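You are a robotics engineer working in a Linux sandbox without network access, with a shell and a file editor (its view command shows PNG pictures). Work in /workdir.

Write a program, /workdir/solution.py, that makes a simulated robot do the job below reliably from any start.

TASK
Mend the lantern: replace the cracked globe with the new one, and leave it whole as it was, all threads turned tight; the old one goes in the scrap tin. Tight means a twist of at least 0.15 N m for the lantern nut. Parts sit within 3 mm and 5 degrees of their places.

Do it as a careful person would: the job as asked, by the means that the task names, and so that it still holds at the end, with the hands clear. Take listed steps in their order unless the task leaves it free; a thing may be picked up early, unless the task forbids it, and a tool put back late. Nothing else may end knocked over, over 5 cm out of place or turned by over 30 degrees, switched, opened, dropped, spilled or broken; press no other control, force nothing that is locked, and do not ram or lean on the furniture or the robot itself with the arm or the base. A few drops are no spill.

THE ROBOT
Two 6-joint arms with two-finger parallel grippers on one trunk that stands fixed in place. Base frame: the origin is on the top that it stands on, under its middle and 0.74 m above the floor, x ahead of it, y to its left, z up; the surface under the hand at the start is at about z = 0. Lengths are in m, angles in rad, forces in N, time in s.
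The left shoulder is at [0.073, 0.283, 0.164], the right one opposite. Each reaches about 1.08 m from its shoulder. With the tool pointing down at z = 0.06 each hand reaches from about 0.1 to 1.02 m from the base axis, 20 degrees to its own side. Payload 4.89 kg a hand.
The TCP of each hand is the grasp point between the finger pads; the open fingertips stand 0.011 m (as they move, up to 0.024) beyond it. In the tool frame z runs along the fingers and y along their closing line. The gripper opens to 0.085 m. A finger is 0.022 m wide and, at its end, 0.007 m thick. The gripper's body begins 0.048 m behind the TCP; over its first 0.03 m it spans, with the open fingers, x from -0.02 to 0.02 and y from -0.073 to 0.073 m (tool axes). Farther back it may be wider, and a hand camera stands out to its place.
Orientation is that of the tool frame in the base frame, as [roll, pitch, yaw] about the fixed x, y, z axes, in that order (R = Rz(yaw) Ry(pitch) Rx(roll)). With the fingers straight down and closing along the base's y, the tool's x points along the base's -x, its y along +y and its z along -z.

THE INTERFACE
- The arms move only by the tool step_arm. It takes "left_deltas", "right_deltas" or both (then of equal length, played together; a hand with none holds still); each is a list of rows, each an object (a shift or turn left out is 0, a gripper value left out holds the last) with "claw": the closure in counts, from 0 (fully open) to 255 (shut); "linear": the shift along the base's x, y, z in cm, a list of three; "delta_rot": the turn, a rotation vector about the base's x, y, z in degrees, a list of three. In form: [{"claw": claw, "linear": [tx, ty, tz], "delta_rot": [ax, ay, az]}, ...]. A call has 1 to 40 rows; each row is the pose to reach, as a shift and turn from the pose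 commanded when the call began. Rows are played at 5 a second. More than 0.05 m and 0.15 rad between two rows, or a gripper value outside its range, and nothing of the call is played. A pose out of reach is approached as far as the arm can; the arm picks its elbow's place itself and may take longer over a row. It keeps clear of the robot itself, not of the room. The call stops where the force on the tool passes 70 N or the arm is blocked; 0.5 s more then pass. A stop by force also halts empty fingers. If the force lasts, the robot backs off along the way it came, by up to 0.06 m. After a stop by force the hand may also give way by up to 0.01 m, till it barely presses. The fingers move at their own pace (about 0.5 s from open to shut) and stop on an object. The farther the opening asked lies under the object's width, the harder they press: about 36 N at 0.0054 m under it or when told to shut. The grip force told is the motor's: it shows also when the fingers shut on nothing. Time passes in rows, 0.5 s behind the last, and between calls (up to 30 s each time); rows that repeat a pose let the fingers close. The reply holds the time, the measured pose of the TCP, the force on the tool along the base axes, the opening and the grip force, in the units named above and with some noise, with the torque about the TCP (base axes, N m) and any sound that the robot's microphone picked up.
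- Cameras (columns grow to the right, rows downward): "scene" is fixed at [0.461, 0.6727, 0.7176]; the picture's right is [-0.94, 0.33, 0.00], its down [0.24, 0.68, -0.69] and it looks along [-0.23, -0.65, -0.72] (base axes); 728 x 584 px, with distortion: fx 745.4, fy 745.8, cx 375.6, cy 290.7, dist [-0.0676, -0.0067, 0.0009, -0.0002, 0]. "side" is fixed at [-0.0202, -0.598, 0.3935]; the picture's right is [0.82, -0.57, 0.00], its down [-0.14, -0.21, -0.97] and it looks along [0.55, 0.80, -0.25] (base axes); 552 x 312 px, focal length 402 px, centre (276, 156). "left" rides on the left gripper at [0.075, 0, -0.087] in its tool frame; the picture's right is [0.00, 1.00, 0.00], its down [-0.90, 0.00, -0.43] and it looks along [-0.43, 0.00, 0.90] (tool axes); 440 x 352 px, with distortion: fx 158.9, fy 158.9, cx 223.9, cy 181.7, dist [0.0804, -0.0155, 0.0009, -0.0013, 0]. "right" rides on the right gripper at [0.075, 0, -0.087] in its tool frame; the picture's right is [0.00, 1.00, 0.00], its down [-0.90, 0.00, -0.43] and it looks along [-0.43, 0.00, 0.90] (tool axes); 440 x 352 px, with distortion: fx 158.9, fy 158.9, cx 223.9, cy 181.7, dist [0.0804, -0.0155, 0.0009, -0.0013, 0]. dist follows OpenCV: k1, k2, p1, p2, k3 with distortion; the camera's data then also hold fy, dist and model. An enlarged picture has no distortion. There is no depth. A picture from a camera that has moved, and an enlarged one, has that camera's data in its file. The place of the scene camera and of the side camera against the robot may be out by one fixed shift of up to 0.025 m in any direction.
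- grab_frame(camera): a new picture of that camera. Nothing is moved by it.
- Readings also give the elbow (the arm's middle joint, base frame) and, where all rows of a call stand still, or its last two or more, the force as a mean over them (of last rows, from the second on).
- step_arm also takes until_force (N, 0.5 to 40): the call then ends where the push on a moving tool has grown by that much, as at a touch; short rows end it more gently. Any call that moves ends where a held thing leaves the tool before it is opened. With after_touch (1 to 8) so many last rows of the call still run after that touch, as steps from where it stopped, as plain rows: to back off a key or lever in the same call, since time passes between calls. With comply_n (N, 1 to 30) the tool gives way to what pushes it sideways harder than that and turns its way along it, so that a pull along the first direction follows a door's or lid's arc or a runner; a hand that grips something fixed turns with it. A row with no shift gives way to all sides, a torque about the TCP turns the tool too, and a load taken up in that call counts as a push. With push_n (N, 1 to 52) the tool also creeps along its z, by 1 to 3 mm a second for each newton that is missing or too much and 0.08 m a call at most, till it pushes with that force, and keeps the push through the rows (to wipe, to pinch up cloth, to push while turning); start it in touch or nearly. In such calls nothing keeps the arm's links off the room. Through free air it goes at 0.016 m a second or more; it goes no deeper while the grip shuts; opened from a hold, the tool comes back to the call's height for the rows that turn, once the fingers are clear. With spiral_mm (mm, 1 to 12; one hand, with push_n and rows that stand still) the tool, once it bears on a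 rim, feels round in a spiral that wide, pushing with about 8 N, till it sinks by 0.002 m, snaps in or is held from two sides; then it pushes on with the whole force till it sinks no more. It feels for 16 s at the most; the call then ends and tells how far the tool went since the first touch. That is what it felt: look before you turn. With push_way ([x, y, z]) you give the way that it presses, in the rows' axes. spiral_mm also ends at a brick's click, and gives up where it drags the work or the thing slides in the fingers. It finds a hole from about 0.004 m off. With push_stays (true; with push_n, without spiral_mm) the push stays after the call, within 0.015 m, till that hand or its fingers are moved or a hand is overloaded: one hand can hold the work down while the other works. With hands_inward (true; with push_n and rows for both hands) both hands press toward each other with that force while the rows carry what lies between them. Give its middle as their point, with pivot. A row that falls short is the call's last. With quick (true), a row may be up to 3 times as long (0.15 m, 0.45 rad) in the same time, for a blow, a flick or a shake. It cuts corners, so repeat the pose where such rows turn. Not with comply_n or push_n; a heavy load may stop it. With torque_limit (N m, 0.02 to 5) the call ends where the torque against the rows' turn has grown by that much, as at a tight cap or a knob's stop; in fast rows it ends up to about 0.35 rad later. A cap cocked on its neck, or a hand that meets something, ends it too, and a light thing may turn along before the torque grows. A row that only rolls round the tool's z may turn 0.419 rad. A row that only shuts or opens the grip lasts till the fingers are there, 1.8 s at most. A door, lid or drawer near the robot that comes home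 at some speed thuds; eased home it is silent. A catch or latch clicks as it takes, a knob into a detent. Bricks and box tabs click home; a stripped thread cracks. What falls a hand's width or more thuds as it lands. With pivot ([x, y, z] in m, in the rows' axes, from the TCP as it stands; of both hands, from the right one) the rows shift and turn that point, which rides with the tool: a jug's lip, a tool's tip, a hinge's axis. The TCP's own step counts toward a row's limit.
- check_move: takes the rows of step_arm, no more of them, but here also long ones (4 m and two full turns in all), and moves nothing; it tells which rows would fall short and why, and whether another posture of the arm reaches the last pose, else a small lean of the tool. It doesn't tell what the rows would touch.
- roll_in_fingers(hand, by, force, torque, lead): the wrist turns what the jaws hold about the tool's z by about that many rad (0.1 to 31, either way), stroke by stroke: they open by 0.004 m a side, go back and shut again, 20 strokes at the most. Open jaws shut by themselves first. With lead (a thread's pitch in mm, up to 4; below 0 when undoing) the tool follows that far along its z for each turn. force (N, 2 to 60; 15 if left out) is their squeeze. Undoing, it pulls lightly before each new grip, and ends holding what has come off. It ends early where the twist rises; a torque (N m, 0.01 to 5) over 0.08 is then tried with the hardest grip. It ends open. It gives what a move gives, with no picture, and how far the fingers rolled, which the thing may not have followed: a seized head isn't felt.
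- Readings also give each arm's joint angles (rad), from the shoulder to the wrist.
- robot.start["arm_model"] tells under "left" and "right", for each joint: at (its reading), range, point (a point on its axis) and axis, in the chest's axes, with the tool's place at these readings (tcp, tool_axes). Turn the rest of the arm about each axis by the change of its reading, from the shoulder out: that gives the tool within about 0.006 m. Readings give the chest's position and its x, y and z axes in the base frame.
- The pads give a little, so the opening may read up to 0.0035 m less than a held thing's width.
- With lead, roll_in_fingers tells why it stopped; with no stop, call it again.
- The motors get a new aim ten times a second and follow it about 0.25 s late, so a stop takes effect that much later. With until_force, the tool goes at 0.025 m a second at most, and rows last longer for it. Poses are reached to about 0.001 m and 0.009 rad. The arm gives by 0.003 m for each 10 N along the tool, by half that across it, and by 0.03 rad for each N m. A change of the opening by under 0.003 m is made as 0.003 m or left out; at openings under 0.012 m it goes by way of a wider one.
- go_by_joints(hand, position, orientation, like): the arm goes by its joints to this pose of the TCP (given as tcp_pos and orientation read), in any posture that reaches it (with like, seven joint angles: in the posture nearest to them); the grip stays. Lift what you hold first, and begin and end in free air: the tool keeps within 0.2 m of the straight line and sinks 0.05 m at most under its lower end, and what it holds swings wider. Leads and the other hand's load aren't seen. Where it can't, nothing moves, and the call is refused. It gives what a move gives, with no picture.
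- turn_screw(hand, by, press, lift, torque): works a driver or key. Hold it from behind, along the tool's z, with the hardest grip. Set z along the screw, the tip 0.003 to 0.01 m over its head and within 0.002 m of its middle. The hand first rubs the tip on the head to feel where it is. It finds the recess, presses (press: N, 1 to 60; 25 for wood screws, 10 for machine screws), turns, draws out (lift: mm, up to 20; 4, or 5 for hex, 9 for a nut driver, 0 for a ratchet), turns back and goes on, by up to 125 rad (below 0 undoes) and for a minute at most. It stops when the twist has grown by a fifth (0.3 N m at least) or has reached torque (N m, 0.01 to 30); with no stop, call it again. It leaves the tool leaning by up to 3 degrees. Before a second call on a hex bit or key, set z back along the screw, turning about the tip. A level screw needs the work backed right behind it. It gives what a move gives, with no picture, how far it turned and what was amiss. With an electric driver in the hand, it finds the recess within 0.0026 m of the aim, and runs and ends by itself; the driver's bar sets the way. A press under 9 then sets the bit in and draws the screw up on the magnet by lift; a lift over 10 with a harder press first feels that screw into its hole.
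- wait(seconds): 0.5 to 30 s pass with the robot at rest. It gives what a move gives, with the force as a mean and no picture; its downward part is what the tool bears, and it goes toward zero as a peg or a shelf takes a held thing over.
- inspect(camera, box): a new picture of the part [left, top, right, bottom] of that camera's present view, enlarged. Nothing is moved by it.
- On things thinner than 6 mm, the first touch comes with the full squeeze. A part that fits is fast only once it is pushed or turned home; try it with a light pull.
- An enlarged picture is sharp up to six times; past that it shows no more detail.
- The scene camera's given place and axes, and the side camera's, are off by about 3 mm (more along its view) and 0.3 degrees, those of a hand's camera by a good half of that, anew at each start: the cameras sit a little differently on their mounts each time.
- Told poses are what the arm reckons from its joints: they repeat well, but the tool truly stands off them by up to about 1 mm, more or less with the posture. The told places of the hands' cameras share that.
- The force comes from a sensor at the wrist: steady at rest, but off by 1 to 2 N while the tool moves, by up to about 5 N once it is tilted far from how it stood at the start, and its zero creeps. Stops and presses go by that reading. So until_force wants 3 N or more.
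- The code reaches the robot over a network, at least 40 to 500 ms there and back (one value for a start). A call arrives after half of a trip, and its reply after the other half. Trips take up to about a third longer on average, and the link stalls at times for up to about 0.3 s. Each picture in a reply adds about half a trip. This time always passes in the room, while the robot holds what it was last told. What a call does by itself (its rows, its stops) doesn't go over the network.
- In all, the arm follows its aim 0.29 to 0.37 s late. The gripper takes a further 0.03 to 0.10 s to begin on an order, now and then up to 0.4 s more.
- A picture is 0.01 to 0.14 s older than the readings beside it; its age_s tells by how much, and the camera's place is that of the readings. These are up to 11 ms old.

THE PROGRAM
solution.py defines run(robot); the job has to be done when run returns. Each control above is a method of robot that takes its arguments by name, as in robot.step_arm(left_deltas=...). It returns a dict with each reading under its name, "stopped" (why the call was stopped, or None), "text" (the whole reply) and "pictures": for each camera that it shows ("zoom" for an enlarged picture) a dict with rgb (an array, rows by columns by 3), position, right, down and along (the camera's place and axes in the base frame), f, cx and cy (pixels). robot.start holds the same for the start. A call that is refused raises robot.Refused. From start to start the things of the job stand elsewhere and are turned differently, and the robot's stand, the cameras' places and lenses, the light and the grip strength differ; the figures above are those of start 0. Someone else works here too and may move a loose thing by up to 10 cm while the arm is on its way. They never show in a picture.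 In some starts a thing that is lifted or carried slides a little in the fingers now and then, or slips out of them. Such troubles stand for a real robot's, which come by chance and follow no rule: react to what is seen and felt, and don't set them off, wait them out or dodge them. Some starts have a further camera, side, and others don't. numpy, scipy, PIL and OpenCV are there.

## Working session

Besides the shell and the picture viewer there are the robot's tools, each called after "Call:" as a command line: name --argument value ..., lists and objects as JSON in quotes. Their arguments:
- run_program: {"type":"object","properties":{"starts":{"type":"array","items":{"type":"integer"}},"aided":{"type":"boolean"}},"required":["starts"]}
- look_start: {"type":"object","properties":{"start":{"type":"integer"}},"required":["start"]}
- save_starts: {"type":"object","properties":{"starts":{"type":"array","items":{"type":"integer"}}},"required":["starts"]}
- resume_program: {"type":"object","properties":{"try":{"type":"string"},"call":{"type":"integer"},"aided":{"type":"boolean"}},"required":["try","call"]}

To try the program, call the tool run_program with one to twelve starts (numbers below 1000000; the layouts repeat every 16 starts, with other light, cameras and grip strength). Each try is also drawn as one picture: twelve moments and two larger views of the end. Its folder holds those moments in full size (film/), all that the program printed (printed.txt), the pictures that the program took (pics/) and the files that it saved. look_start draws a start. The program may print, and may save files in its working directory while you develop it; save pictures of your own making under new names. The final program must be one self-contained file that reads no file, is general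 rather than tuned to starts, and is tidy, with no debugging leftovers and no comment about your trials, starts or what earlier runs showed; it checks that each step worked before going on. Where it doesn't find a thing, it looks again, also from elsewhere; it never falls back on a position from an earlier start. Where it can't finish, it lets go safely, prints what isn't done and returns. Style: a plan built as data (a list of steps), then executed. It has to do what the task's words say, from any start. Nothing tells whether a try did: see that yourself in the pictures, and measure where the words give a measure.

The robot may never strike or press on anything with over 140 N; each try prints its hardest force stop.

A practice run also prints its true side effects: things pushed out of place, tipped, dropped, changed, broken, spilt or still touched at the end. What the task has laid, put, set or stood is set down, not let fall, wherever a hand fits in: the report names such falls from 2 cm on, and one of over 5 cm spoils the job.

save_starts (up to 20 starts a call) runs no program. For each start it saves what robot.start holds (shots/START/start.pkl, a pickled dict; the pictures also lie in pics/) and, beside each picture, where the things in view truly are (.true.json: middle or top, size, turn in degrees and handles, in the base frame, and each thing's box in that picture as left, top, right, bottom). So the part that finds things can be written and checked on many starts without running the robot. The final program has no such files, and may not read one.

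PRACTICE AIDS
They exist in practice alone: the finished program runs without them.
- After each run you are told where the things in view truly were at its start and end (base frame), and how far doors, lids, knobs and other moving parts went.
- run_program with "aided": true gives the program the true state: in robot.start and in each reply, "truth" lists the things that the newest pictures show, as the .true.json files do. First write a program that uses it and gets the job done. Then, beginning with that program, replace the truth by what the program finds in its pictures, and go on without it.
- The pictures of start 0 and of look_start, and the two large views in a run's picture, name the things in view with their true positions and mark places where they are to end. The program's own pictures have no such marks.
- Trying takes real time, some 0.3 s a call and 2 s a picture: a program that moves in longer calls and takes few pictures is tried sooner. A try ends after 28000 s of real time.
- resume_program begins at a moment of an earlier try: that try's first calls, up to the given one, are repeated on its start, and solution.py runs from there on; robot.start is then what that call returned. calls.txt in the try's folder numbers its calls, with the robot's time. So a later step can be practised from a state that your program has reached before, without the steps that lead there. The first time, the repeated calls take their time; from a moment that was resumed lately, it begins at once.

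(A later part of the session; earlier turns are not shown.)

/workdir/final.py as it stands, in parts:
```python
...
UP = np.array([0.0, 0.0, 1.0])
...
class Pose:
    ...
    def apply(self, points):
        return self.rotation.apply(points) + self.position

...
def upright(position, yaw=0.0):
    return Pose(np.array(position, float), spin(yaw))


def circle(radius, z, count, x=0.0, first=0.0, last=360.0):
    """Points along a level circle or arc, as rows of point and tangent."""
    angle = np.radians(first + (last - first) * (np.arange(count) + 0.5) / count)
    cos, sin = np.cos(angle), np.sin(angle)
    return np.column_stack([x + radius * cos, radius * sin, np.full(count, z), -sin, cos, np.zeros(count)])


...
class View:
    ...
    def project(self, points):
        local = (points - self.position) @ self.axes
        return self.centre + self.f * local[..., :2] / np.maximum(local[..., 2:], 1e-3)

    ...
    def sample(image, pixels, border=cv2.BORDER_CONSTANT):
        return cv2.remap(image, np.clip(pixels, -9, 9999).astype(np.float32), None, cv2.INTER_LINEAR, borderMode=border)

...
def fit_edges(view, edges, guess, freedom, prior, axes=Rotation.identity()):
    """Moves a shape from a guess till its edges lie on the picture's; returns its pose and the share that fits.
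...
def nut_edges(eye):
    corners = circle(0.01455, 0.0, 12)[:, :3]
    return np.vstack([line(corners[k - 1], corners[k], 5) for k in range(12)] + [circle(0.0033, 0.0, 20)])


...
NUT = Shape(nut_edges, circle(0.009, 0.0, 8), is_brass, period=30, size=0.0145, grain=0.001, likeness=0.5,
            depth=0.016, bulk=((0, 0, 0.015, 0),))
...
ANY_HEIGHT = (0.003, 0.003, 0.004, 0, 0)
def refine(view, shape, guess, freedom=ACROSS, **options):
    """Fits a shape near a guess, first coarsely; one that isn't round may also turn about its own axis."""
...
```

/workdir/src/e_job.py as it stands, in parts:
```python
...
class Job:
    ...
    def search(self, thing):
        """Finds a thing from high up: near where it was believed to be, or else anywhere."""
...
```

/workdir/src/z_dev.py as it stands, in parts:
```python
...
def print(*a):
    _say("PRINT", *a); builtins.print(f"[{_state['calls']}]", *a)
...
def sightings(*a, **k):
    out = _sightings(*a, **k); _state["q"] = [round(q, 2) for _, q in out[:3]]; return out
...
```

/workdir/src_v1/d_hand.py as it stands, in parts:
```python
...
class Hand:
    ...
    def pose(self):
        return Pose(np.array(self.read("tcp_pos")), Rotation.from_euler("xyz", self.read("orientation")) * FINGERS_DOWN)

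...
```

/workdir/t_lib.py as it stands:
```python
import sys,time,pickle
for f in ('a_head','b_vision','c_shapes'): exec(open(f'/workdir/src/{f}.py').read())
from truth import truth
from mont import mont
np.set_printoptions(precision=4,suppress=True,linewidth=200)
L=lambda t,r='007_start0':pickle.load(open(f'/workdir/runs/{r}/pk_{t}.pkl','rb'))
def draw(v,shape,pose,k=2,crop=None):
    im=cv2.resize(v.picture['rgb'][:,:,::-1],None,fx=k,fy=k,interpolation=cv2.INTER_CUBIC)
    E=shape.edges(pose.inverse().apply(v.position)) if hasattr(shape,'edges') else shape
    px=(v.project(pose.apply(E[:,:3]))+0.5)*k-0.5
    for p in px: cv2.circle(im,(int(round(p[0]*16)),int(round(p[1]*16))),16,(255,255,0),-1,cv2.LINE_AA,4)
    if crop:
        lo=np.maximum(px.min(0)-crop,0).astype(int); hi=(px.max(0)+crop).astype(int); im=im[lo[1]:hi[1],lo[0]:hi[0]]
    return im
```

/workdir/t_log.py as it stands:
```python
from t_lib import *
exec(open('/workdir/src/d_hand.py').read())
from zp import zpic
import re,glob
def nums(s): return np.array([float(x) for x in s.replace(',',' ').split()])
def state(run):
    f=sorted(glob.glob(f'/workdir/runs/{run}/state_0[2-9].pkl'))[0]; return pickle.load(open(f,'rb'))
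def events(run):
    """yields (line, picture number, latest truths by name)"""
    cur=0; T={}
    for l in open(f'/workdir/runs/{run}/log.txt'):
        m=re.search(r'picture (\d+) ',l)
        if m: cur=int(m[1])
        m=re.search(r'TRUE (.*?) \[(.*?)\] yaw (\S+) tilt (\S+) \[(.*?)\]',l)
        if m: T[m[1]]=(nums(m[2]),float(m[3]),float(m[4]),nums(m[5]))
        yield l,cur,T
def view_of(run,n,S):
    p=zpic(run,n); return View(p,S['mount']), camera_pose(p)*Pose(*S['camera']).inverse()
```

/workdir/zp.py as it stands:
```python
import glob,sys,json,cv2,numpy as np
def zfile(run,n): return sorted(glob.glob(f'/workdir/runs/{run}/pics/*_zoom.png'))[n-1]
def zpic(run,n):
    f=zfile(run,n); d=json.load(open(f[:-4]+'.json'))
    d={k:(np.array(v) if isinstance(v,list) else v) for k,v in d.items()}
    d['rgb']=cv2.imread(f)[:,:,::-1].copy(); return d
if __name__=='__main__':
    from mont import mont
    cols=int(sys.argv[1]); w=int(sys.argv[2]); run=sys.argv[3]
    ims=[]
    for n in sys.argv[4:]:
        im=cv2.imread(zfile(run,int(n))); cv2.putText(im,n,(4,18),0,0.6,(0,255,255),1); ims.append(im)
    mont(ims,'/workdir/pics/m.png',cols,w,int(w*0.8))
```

View /workdir/pics/m.png

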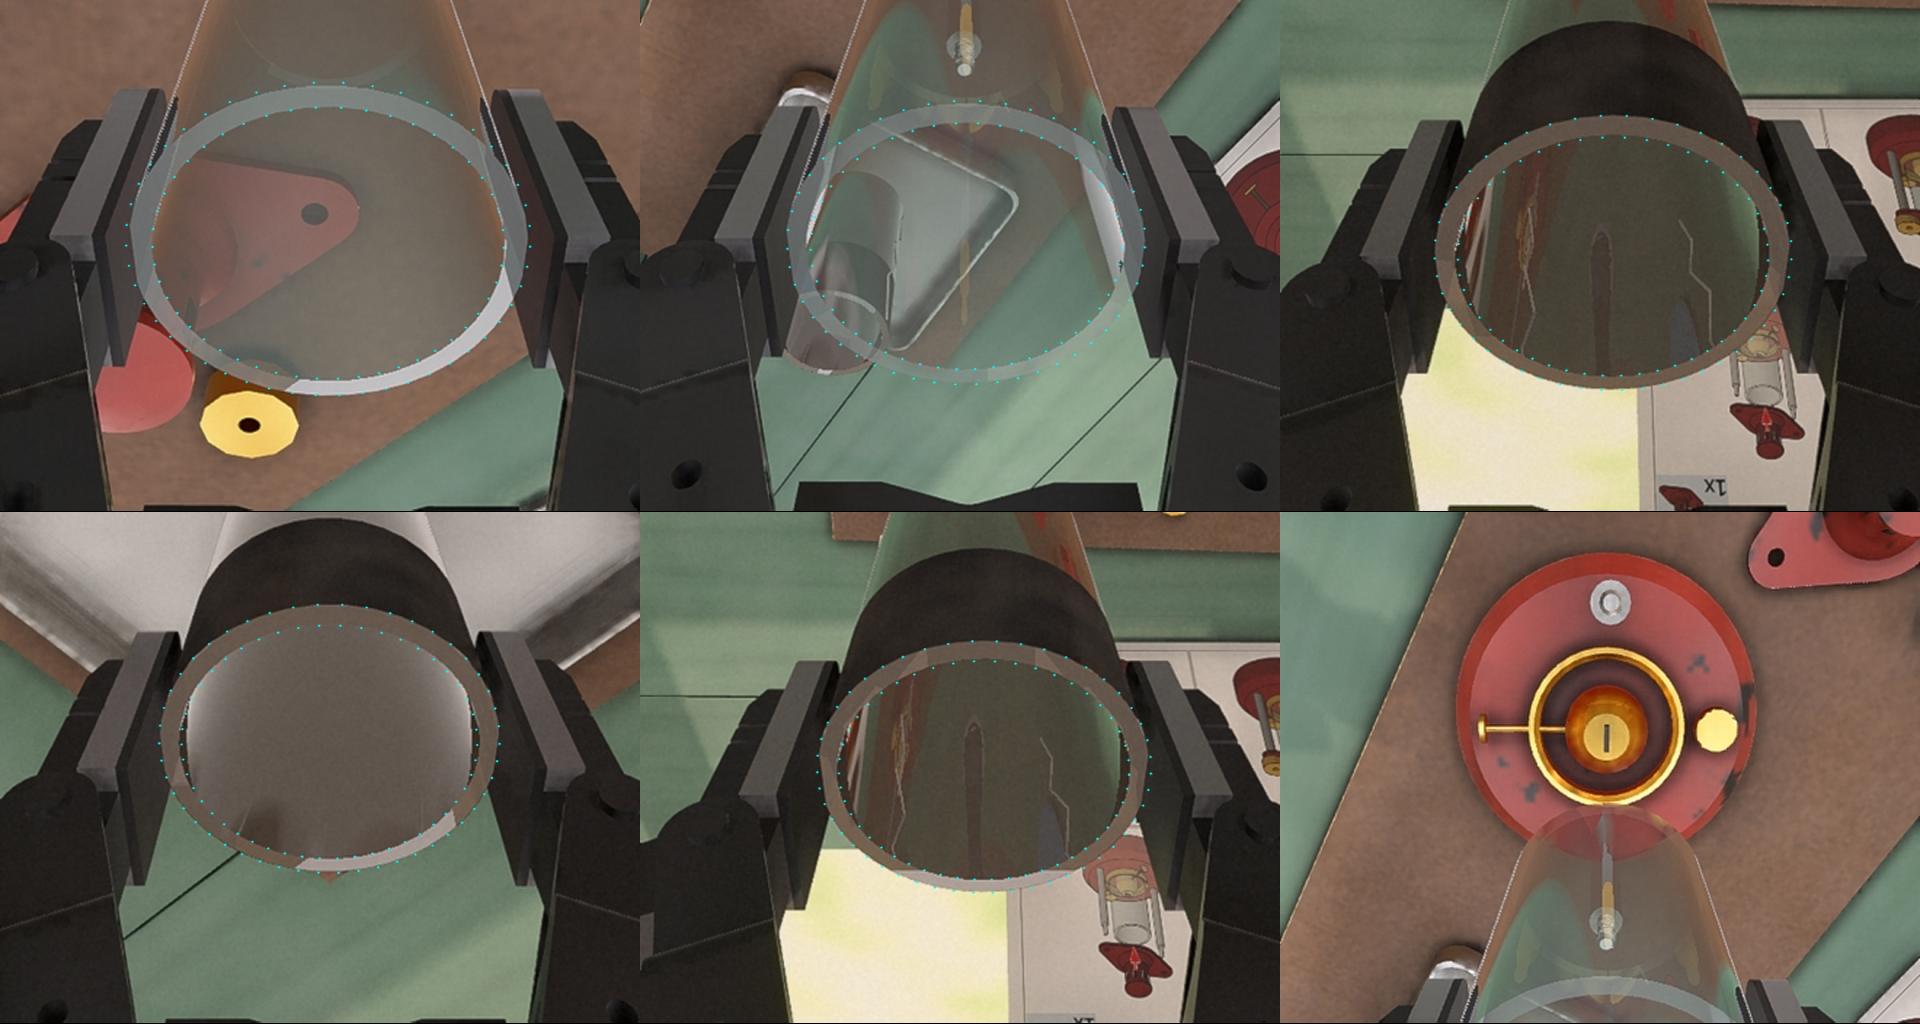

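```bash
cd /workdir && cat > t_x.py <<'E'
from t_log import *
def ring_profile(v,pose,z,rs,first=0,last=360):
    out=[]
    for r in rs:
        c=circle(r,z,120,0,first,last); a=v.sample(v.colour,v.project(pose.apply(circle(r-0.0001,z,120,0,first,last)[:,:3]))[None])[0]; b=v.sample(v.colour,v.project(pose.apply(circle(r+0.0001,z,120,0,first,last)[:,:3]))[None])[0]
        out.append(np.sqrt(np.linalg.norm(a-b,axis=1)).mean())
    return np.array(out)
rs=np.arange(0.022,0.0285,0.00005)
for s in (16,17,18,20,21,22,23,27,28,29,31):
    run=f'013_start{s}'; S=state(run)
    for l,n,T in events(run):
        m=re.search(r'measure (new|cracked) globe -> None \(\[(.*?)\]',l)
        if m:
            v,h=view_of(run,n,S); p=upright(nums(m[2]))
            E=np.vstack([circle(0.0265,0,48),circle(0.0235,0,48)]); p,q=fit_edges(v,E,p,(0.003,0.003,0,0,0,0),p)
            pr=ring_profile(v,p,0,rs); k=rs<0.025
            print(s,m[1],round(q,2),rs[k][pr[k].argmax()].round(5),rs[~k][pr[~k].argmax()].round(5))
E
python3 t_x.py
```

```text
16 cracked 0.51 0.0235 0.02725
16 new 0.73 0.02365 0.02675
17 cracked 0.79 0.0236 0.0267
17 new 0.85 0.0236 0.02665
18 cracked 0.62 0.0237 0.02665
18 new 0.59 0.0236 0.02675
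20 cracked 0.54 0.0237 0.0272
20 new 0.54 0.0238 0.0271
21 cracked 0.57 0.02375 0.02665
21 new 0.55 0.0238 0.0269
22 cracked 0.53 0.02375 0.02705
22 new 0.59 0.02365 0.0268
23 cracked 0.79 0.02365 0.02665
23 new 0.62 0.02365 0.0267
27 cracked 0.57 0.0237 0.0267
27 new 0.68 0.0237 0.0268
28 cracked 0.6 0.02365 0.0269
28 new 0.51 0.0237 0.0269
29 cracked 0.56 0.0237 0.02665
29 new 0.66 0.0237 0.0268
31 cracked 0.64 0.02365 0.0267
```

```bash
cd /workdir && cat > t_y.py <<'E'
from t_log import *
# tank outline: score circles (r, z) over several views with known lantern pose
rs=np.arange(0.054,0.07,0.0002); zs=np.arange(0.012,0.058,0.002); acc=np.zeros((len(rs),len(zs))); cnt=0
for s in (16,18,20,27):
    run=f'013_start{s}'; S=state(run); k=0
    for l,n,T in events(run):
        m=re.search(r'spot lantern \. -> True \(\[(.*?)\] y(\S+)',l)
        if m and k<7:
            k+=1; v,h=view_of(run,n,S); p=upright(nums(m[1]),float(m[2]))
            for i,r in enumerate(rs):
                for j,z in enumerate(zs):
                    a,b=(v.sample(v.colour,v.project(p.apply(circle(r+d,z,60)[:,:3]))[None])[0] for d in (-0.0003,0.0003))
                    acc[i,j]+=np.sqrt(np.linalg.norm(a-b,axis=1)).mean()
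            cnt+=1
acc/=cnt
for j,z in enumerate(zs): print(round(z,3),rs[acc[:,j].argmax()].round(4),acc[:,j].max().round(2))
# upside-down nut
run='013_start22'; S=state(run); v,h=view_of(run,105,S)
E=nut_edges(UP)[:60]
for z in (0.021,0.022,0.023,0.024):
    sh=replace(NUT,edges=lambda e:E); f=sightings(v,sh,upright([0.3145,0.2635,z]),0.008); print(z,f[0][0].position,round(f[0][1],2))
p,q=refine(v,sh,f[0][0],ANY_HEIGHT); print(p.position,q)
for zz in (0.003,0.004,0.005,0.006):
  print(zz,[(round(r,4),round(fit_edges(v,circle(r,zz,30),p,(0,0,0,0,0,0),p)[1],2)) for r in (0.0031,0.0033,0.0035,0.0062,0.0065,0.0068,0.007,0.0073)])
E
python3 t_y.py
```

```text
0.012 0.07 2.23
0.014 0.07 2.29
0.016 0.068 2.35
0.018 0.0676 2.42
0.02 0.0674 2.48
0.022 0.0672 2.52
0.024 0.067 2.54
0.026 0.0668 2.56
0.028 0.0668 2.59
0.03 0.067 2.7
0.032 0.067 2.89
0.034 0.0668 3.09
0.036 0.0666 3.25
0.038 0.0664 3.36
0.04 0.066 3.4
0.042 0.0658 3.39
0.044 0.0654 3.31
0.046 0.065 3.16
0.048 0.0584 3.2
0.05 0.0582 3.37
0.052 0.0578 3.46
0.054 0.0576 3.42
0.056 0.0574 3.25
0.021 [0.3157 0.2624 0.021 ] 0.76
0.022 [0.3155 0.2627 0.022 ] 0.92
0.023 [0.3152 0.263  0.023 ] 0.99
0.024 [0.3149 0.2633 0.024 ] 0.98
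[0.3151 0.2631 0.0234] 0.992449985366347
0.003 [(0.0031, 0.23), (0.0033, 0.22), (0.0035, 0.21), (0.0062, 0.34), (0.0065, 0.34), (0.0068, 0.16), (0.007, 0.12), (0.0073, 0.19)]
0.004 [(0.0031, 0.54), (0.0033, 0.51), (0.0035, 0.47), (0.0062, 0.1), (0.0065, 0.35), (0.0068, 0.39), (0.007, 0.3), (0.0073, 0.17)]
0.005 [(0.0031, 0.96), (0.0033, 0.91), (0.0035, 0.54), (0.0062, 0.04), (0.0065, 0.08), (0.0068, 0.37), (0.007, 0.45), (0.0073, 0.29)]
0.006 [(0.0031, 0.56), (0.0033, 0.52), (0.0035, 0.42), (0.0062, 0.1), (0.0065, 0.11), (0.0068, 0.16), (0.007, 0.27), (0.0073, 0.36)]
```

```bash
cd /workdir && cat build.sh && wc -l src/*.py && cat src/a_head.py src/b_vision.py
```

```text
#!/bin/sh
cd /workdir
cat src/a_head.py src/b_vision.py src/c_shapes.py src/d_hand.py src/e_job.py src/f_plan.py > final.py
if [ "$1" = final ]; then cp final.py solution.py; else cat final.py src/z_dev.py $1 > solution.py; fi
python3 -c "import solution" && rm -f log.txt; wc -l solution.py
   37 src/a_head.py
  225 src/b_vision.py
  145 src/c_shapes.py
  129 src/d_hand.py
  565 src/e_job.py
   41 src/f_plan.py
   45 src/x_resume.py
   72 src/z_dev.py
 1259 total
"""Mends the lantern with one hand and the camera on it.

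The nuts and the hood come off and wait on the work board, the cracked globe goes into the scrap tin, the new
one onto the tank, and the hood and the nuts go back. PLAN, at the end, lists the steps. Lengths are in metres,
angles in degrees, forces in newtons and twists in newton metres.
"""
from dataclasses import dataclass, replace
from typing import Callable

import cv2
import numpy as np
from scipy.optimize import least_squares
from scipy.spatial.transform import Rotation

BOARD_TOP = 0.012
TIN_FLOOR = 0.016
TIN_RIM = 0.037
ROD_SPAN = 0.048        # from the lantern's axis to each rod
ROD_TIP = 0.160
NUT_TIGHT = 0.163       # height of a nut's top when it is screwed home ...
NUT_LOOSE = 0.1695      # ... and when it rests on the start of the thread
HOOD_SEAT = 0.1476      # height of the top of the hood's plate
GLOBE_SEAT = 0.142      # height of the globe's upper rim
TIGHT = 0.15
TWIST = 0.24            # what the nuts are tightened to
CARRY_HEIGHT = 0.255    # with the hand here, all that it carries clears the lantern
SURVEY_HEIGHT = 0.38
WORK_AREA = ((0.36, 0.1), (0.36, 0.28), (0.36, -0.1), (0.28, 0.18), (0.44, 0.0))
FAINT_EDGE = 3.0        # in grey levels for each pixel
GLARE = 215
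TRIES = 6


class Setback(Exception):
    """Something went otherwise than planned; the step may be tried again."""


# ---------------------------------------------------------------- geometry

UP = np.array([0.0, 0.0, 1.0])


def spin(yaw):
    """The turn by yaw degrees about the vertical."""
    return Rotation.from_euler("z", yaw, degrees=True)


def heading(vector):
    return float(np.degrees(np.arctan2(vector[1], vector[0])))


def wrap(angle, period=360.0):
    return (angle + period / 2) % period - period / 2


def at_height(point, z):
    return np.array([point[0], point[1], z])


def flat_distance(a, b):
    return float(np.hypot(a[0] - b[0], a[1] - b[1]))


@dataclass
class Pose:
    """A frame: where its origin is and how it is turned."""
    position: np.ndarray
    rotation: Rotation

    def apply(self, points):
        return self.rotation.apply(points) + self.position

    def __mul__(self, other):
        return Pose(self.apply(other.position), self.rotation * other.rotation)

    def inverse(self):
        return Pose(-self.rotation.inv().apply(self.position), self.rotation.inv())

    def raised(self, height):
        return Pose(self.position + height * UP, self.rotation)

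    def at(self, height):
        return Pose(at_height(self.position, height), self.rotation)

    @property
    def yaw(self):
        return heading(self.rotation.apply([1.0, 0.0, 0.0]))

    @property
    def tilt(self):
        return float(np.degrees(np.arccos(np.clip(self.rotation.apply(UP)[2], -1, 1))))


def upright(position, yaw=0.0):
    return Pose(np.array(position, float), spin(yaw))


def circle(radius, z, count, x=0.0, first=0.0, last=360.0):
    """Points along a level circle or arc, as rows of point and tangent."""
    angle = np.radians(first + (last - first) * (np.arange(count) + 0.5) / count)
    cos, sin = np.cos(angle), np.sin(angle)
    return np.column_stack([x + radius * cos, radius * sin, np.full(count, z), -sin, cos, np.zeros(count)])


def line(start, end, count):
    """Points along a straight edge, as rows of point and tangent."""
    start, end = np.array(start, float), np.array(end, float)
    along = (np.arange(count)[:, None] + 0.5) / count
    tangent = (end - start) / np.linalg.norm(end - start)
    return np.hstack([start + along * (end - start), np.tile(tangent, (count, 1))])


def flanks(radius, low, high, eye, count):
    """The two edges that a thin upright cylinder shows to the eye."""
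    feet = [spin(heading(eye) + aside).apply([radius, 0.0, 0.0]) for aside in (-90, 90)]
    return np.vstack([line(foot + low * UP, foot + high * UP, count) for foot in feet])


def moved(edges, pose):
    return np.hstack([pose.apply(edges[:, :3]), pose.rotation.apply(edges[:, 3:])])


def in_batches(positions):
    return np.array_split(positions, len(positions) // 2000 + 1)


# ---------------------------------------------------------------- seeing

class View:
    """An undistorted picture and the place of the camera that took it."""

    def __init__(self, picture, mount_error):
        self.picture = picture
        self.f, self.centre = picture["f"], np.array([picture["cx"], picture["cy"]])
        self.colour = cv2.GaussianBlur(picture["rgb"].astype(np.float32), (0, 0), 0.9)
        gx = cv2.Sobel(self.colour, -1, 1, 0, scale=0.125)
        gy = cv2.Sobel(self.colour, -1, 0, 1, scale=0.125)
        xx, xy, yy = (gx * gx).sum(2), (gx * gy).sum(2), (gy * gy).sum(2)
        self.direction = np.dstack([xx - yy, 2 * xy]) / (xx + yy + FAINT_EDGE ** 2)[..., None]
        self.remount(mount_error)

    def remount(self, mount_error):
        """Corrects the told place of the camera by a shift and a turn in the camera's own axes."""
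        told = np.column_stack([self.picture[axis] for axis in ("right", "down", "along")])
        self.mount_error = mount_error
        self.position = self.picture["position"] + told @ mount_error[:3]
        self.axes = told @ Rotation.from_rotvec(mount_error[3:]).as_matrix()

    def shrunk(self, factor):
        """The same view with pixels that many times as large."""
        if factor <= 1.2:
            return self
        rgb = cv2.resize(self.picture["rgb"], None, fx=1 / factor, fy=1 / factor, interpolation=cv2.INTER_AREA)
        cx, cy = (self.centre + 0.5) / factor - 0.5
        return View({**self.picture, "rgb": rgb, "f": self.f / factor, "cx": cx, "cy": cy}, self.mount_error)

    def project(self, points):
        local = (points - self.position) @ self.axes
        return self.centre + self.f * local[..., :2] / np.maximum(local[..., 2:], 1e-3)

    def ray(self, pixels):
        flat = (np.asarray(pixels, float) - self.centre) / self.f
        return np.concatenate([flat, np.ones_like(flat[..., :1])], -1) @ self.axes.T

    def on_level(self, pixels, z):
        ray = self.ray(pixels)
        return self.position + ray * (z - self.position[2]) / np.minimum(ray[..., 2:], -1e-3)

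    def pixel_size(self, point):
        return float((point - self.position) @ self.axes[:, 2] / self.f)

    def shows(self, pixels):
        height, width = self.colour.shape[:2]
        return (pixels[..., 0] > 1) & (pixels[..., 0] < width - 2) & (pixels[..., 1] > 1) & (pixels[..., 1] < height - 2)

    @staticmethod
    def sample(image, pixels, border=cv2.BORDER_CONSTANT):
        return cv2.remap(image, np.clip(pixels, -9, 9999).astype(np.float32), None, cv2.INTER_LINEAR, borderMode=border)

    def tinted(self, patch, tint, positions):
        """The share of the patch's points that show the tint, for each position."""
        return np.concatenate([tint(*np.moveaxis(self.sample(self.colour, self.project(batch[:, None] + patch)), -1, 0))
                               for batch in in_batches(positions)]).mean(1)

    def outline(self, points, tangents):
        """The pixels of edge points, and the picture's unit vectors across the edge there."""
        pixels = self.project(points)
        along = self.project(points + 1e-4 * tangents) - pixels
        along /= np.linalg.norm(along, axis=-1, keepdims=True) + 1e-9
        return pixels, np.stack([along[..., 1], -along[..., 0]], -1)

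    def parallel(self, pixels, across):
        """1 where the picture has a clear edge square to across, -1 where it has one along it, 0 where it has none."""
        seen, x, y = self.sample(self.direction, pixels), across[..., 0], across[..., 1]
        return seen[..., 0] * (x * x - y * y) + seen[..., 1] * 2 * x * y

    def agreement(self, edges, rotation, positions):
        """How well the picture's edges run along the given ones, from -1 to 1, for each position."""
        points, tangents = rotation.apply(edges[:, :3]), rotation.apply(edges[:, 3:])
        return np.concatenate([self.parallel(*self.outline(batch[:, None] + points, tangents)).mean(1)
                               for batch in in_batches(positions)])

    def edge_offsets(self, pixels, across, reach):
        """For each pixel, how far across the nearest clear edge lies, and how much to trust it."""
        steps = np.arange(-reach - 1, reach + 1.01, 0.5)
        profile = self.sample(self.colour, pixels[:, None] + steps[:, None] * across[:, None], cv2.BORDER_REPLICATE)
        slope, steps = np.linalg.norm(profile[:, 2:] - profile[:, :-2], axis=2), steps[1:-1]
        before, here, after = slope[:, :-2], slope[:, 1:-1], slope[:, 2:]
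        merit = np.sqrt(here) * np.exp(-0.5 * (steps[1:-1] / reach) ** 2) * (here >= before) * (here > after)
        row, peak = np.arange(len(pixels)), merit.argmax(1)
        before, here, after = before[row, peak], here[row, peak], after[row, peak]
        offsets = steps[1:-1][peak] + 0.25 * (after - before) / np.maximum(2 * here - before - after, 1e-6)
        found = (merit[row, peak] > 0) & self.shows(pixels)
        return np.where(found, offsets, 0.0), found * here ** 2 / (here ** 2 + FAINT_EDGE ** 2)


def fit_edges(view, edges, guess, freedom, prior, axes=Rotation.identity()):
    """Moves a shape from a guess till its edges lie on the picture's; returns its pose and the share that fits.

    freedom holds how far it may be from the prior pose: three shifts (m) and three turns (degrees) in the axes.
    """
    scale = np.array(freedom, float) * [1, 1, 1, np.pi / 180, np.pi / 180, np.pi / 180] + 1e-9

    def posed(change):
        turn = Rotation.from_rotvec(axes.apply(change[3:] * scale[3:]))
        return Pose(prior.position + axes.apply(change[:3] * scale[:3]), turn * prior.rotation)

    away = np.concatenate([axes.inv().apply(guess.position - prior.position),
                           axes.inv().apply((guess.rotation * prior.rotation.inv()).as_rotvec())])
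    change = np.where(np.array(freedom) > 0, away / scale, 0.0)
    slack = max(0.6, 0.0002 / view.pixel_size(guess.position))
    for reach in (4.0, 3.0, 3.0, 2.0, 2.0, 2.0, 2.0):
        pose = posed(change)
        pixels, across = view.outline(pose.apply(edges[:, :3]), pose.rotation.apply(edges[:, 3:]))
        offsets, trust = view.edge_offsets(pixels, across, reach + round(slack - 0.6))
        slopes = np.column_stack([((view.project(posed(change + 0.01 * unit).apply(edges[:, :3])) - pixels) * across).sum(1)
                                  for unit in np.eye(6)]) / 0.01
        step = np.zeros(6)
        for _ in range(4):
            weight = trust / (1 + ((offsets - slopes @ step) / (slack * reach / 2)) ** 2) ** 2 / slack ** 2
            step = np.linalg.solve(slopes.T @ (weight[:, None] * slopes) + np.eye(6),
                                   slopes.T @ (weight * offsets) - change)
        change = change + step
    close = np.exp(-0.5 * ((offsets - slopes @ step) / (1.5 * slack)) ** 2)
    parallel = np.maximum(view.parallel(pixels[None] + offsets[:, None] * across, across)[0], 0)
    return posed(change), float((close * parallel * (trust > 0)).mean())


def level_grid(centre, radius, step):
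    ticks = np.arange(-radius, radius + step / 2, step)
    x, y = np.meshgrid(ticks, ticks)
    inside = np.hypot(x, y) <= radius + step / 2
    return centre + np.column_stack([x[inside], y[inside], np.zeros(inside.sum())])


def best_apart(positions, scores, count, apart):
    """Indices of the highest scores whose positions lie apart from each other."""
    scores, chosen = scores.copy(), []
    while len(chosen) < count and scores.max() > 0:
        chosen.append(int(scores.argmax()))
        scores[np.linalg.norm(positions - positions[chosen[-1]], axis=1) < apart] = 0
    return chosen
```

```bash
cd /workdir && cat src/c_shapes.py
```

```text
# ---------------------------------------------------------------- the parts

def is_brass(red, green, blue):
    yellow = (green - blue > 0.25 * green) & (green > 0.6 * red) & (red > 0.85 * green) & (red > 120)
    return yellow | (np.minimum(red, green) > GLARE)


def is_red(red, green, blue):
    return (red > 1.35 * green) & (red - green > 2.5 * (green - blue))


def is_pale(red, green, blue):
    return (np.minimum(red, blue) > 0.72 * green) & (green > 0.8 * np.maximum(red, blue)) & (green > 100)


def is_anything(red, green, blue):
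    return red + green + blue > 0


def nut_edges(eye):
    corners = circle(0.01455, 0.0, 12)[:, :3]
    return np.vstack([line(corners[k - 1], corners[k], 5) for k in range(12)] + [circle(0.0033, 0.0, 20)])


def hood_edges(eye):
    bend = np.degrees(np.arccos((0.033 - 0.012) / ROD_SPAN))
    normal = spin(bend).apply([1.0, 0.0, 0.0])
    sides = [line(0.033 * normal * mirror, ([ROD_SPAN, 0, 0] + 0.012 * normal) * mirror, 10)
             for mirror in ([1, 1, 1], [1, -1, 1])]
    half = np.vstack(sides + [circle(0.012, 0.0, 10, ROD_SPAN, -bend, bend), circle(0.0036, 0.0, 12, ROD_SPAN)])
    return np.vstack([half, moved(half, upright([0, 0, 0], 180)), circle(0.019, 0.0425, 40)])


def globe_edges(eye):
    return np.vstack([circle(0.027, 0.0, 48), circle(0.0235, 0.0, 48)])


def rod_edges(eye):
    away = heading(-eye)
    return np.vstack([circle(0.0021, 0.0, 16), circle(0.003, -0.0014, 8, 0.0, away - 70, away + 70),
                      flanks(0.003, -0.011, -0.002, eye, 8)])


def tin_edges(eye):
    side = np.vstack([edge for bend in (0.012, 0.009) for edge in (
        line([0.057 + bend, -0.057, 0], [0.057 + bend, 0.057, 0], 10),
        moved(circle(bend, 0.0, 6, 0.0, 0, 90), upright([0.057, 0.057, 0])))])
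    return np.vstack([moved(side, upright([0, 0, 0], yaw)) for yaw in (0, 90, 180, 270)])


def tank_edges(eye):
    rods = [circle(0.0055, 0.1436, 14, x) for x in (-ROD_SPAN, ROD_SPAN)]
    return np.vstack(rods + [circle(0.032, 0.062, 36), circle(0.0298, 0.062, 36), circle(0.009, 0.076, 20)])


@dataclass(frozen=True)
class Shape:
    """How a thing looks and what room it takes, in its own frame."""
    edges: Callable      # its edges as seen from a point
    patch: np.ndarray    # points on it ...
    tint: Callable       # ... and the test for their colour
    period: float        # the turn after which it looks the same, 0 if it is round
    size: float          # half its width
    grain: float         # the pixel size that is enough to find it
    likeness: float      # the least share of its edges that has to fit
    depth: float = 0.0   # from its origin down to its foot
    bulk: tuple = ()     # upright cylinders that enclose it: x, y, radius, top


NUT = Shape(nut_edges, circle(0.009, 0.0, 8), is_brass, period=30, size=0.0145, grain=0.001, likeness=0.5,
            depth=0.016, bulk=((0, 0, 0.015, 0),))
HOOD = Shape(hood_edges, circle(0.012, 0.045, 8), is_red, period=180, size=0.06, grain=0.0012, likeness=0.4,
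             depth=0.004, bulk=((0, 0, 0.033, 0.049), (-0.04, 0, 0.02, 0), (0.04, 0, 0.02, 0)))
GLOBE = Shape(globe_edges, circle(0.025, 0.0, 8), is_anything, period=0, size=0.027, grain=0.0008, likeness=0.52,
              depth=0.09, bulk=((0, 0, 0.027, 0),))
TIN = Shape(tin_edges, circle(0.055, -0.021, 12), is_pale, period=90, size=0.07, grain=0.0015, likeness=0.35,
            depth=0.025, bulk=((0, 0, 0.07, 0), *((x, y, 0.035, 0) for x in (-0.04, 0.04) for y in (-0.04, 0.04))))
TANK = Shape(tank_edges, circle(0.045, 0.052, 12), is_red, period=180, size=0.066, grain=0.0012, likeness=0.4,
             depth=-BOARD_TOP, bulk=((0, 0, 0.066, 0.062), (0, 0, 0.035, 0.196),
                                     (-ROD_SPAN, 0, 0.016, 0.17), (ROD_SPAN, 0, 0.016, 0.17)))
ROD = Shape(rod_edges, circle(0.0, 0.0, 1), is_anything, period=0, size=0.003, grain=0.0002, likeness=0.45)

ACROSS = (0.003, 0.003, 0, 0, 0)
ANY_HEIGHT = (0.003, 0.003, 0.004, 0, 0)


def refine(view, shape, guess, freedom=ACROSS, **options):
    """Fits a shape near a guess, first coarsely; one that isn't round may also turn about its own axis."""
    edges = shape.edges(guess.inverse().apply(view.position))
    freedom = (*freedom, 5 if shape.period else 0)
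    coarse = view.shrunk(shape.grain / view.pixel_size(guess.position))
    pose, _ = fit_edges(coarse, edges, guess, freedom, guess, **options)
    return fit_edges(view, edges, pose, freedom, guess, **options)


def sightings(view, shape, guess, radius, turn=180.0, allowed=None, count=5):
    """Poses level with a guess, within radius and turn of it, where the shape may be, each with its likeness."""
    coarse = view.shrunk(shape.grain / view.pixel_size(guess.position))
    step = 1.2 * coarse.pixel_size(guess.position)
    positions = level_grid(guess.position, radius, step)
    for test in (allowed, lambda points: coarse.shows(coarse.project(points)),
                 lambda points: coarse.tinted(shape.patch[:, :3], shape.tint, points) > 0.55):
        if test and len(positions):
            positions = positions[test(positions)]
    if not len(positions):
        return []
    yaw_step = np.degrees(1.5 * step / shape.size)
    each_way = round(min(turn, shape.period / 2) / yaw_step)
    rotations = [spin(k * yaw_step) * guess.rotation for k in range(-each_way, each_way + 1)]
    edges = shape.edges(guess.inverse().apply(view.position))[::2]
    scores = np.array([coarse.agreement(edges, rotation, positions) for rotation in rotations])
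    found = [refine(view, shape, Pose(positions[best], rotations[scores[:, best].argmax()]))
             for best in best_apart(positions, scores.max(0), count, 3 * step)]
    return sorted(found, key=lambda sighting: -sighting[1])


class Board:
    """The rectangle of the work board, found as the colour that lies round the lantern."""

    def __init__(self, views, lantern):
        ring = at_height(lantern, BOARD_TOP) + circle(0.08, 0.0, 60)[:, :3]
        wood = np.median(views[0].sample(views[0].colour, views[0].project(ring)[None])[0], axis=0)
        points = []
        for view in views:
            hue = view.colour / (view.colour.sum(2, keepdims=True) + 1)
            alike = (np.abs(hue - wood / wood.sum()).sum(2) < 0.07) & (view.colour.sum(2) > 0.5 * wood.sum())
            alike = cv2.morphologyEx(alike.astype(np.uint8), cv2.MORPH_OPEN, np.ones((5, 5), np.uint8))
            _, labels, stats, _ = cv2.connectedComponentsWithStats(alike)
            large = np.flatnonzero(stats[:, cv2.CC_STAT_AREA] > 0.02 * alike.size)
            points.append(view.on_level(np.argwhere(np.isin(labels, large) & (alike > 0))[:, ::-1], BOARD_TOP))
        points = np.vstack(points)[:, :2]
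        if not len(points):
            raise Setback("the work board isn't in sight")
        middle, sides, yaw = cv2.minAreaRect(points.astype(np.float32))
        self.pose = upright(at_height(middle, BOARD_TOP), wrap(yaw, 90))
        self.half = np.array(sides if abs(wrap(yaw, 180)) < 45 else sides[::-1]) / 2

    def inside_by(self, points):
        return (self.half - np.abs(self.pose.inverse().apply(points)[..., :2])).min(-1)

    def behind_by(self, points):
        """How far points lie behind the far edge, where the leaflet stands."""
        return self.pose.inverse().apply(points)[..., 0] - self.half[0]
```

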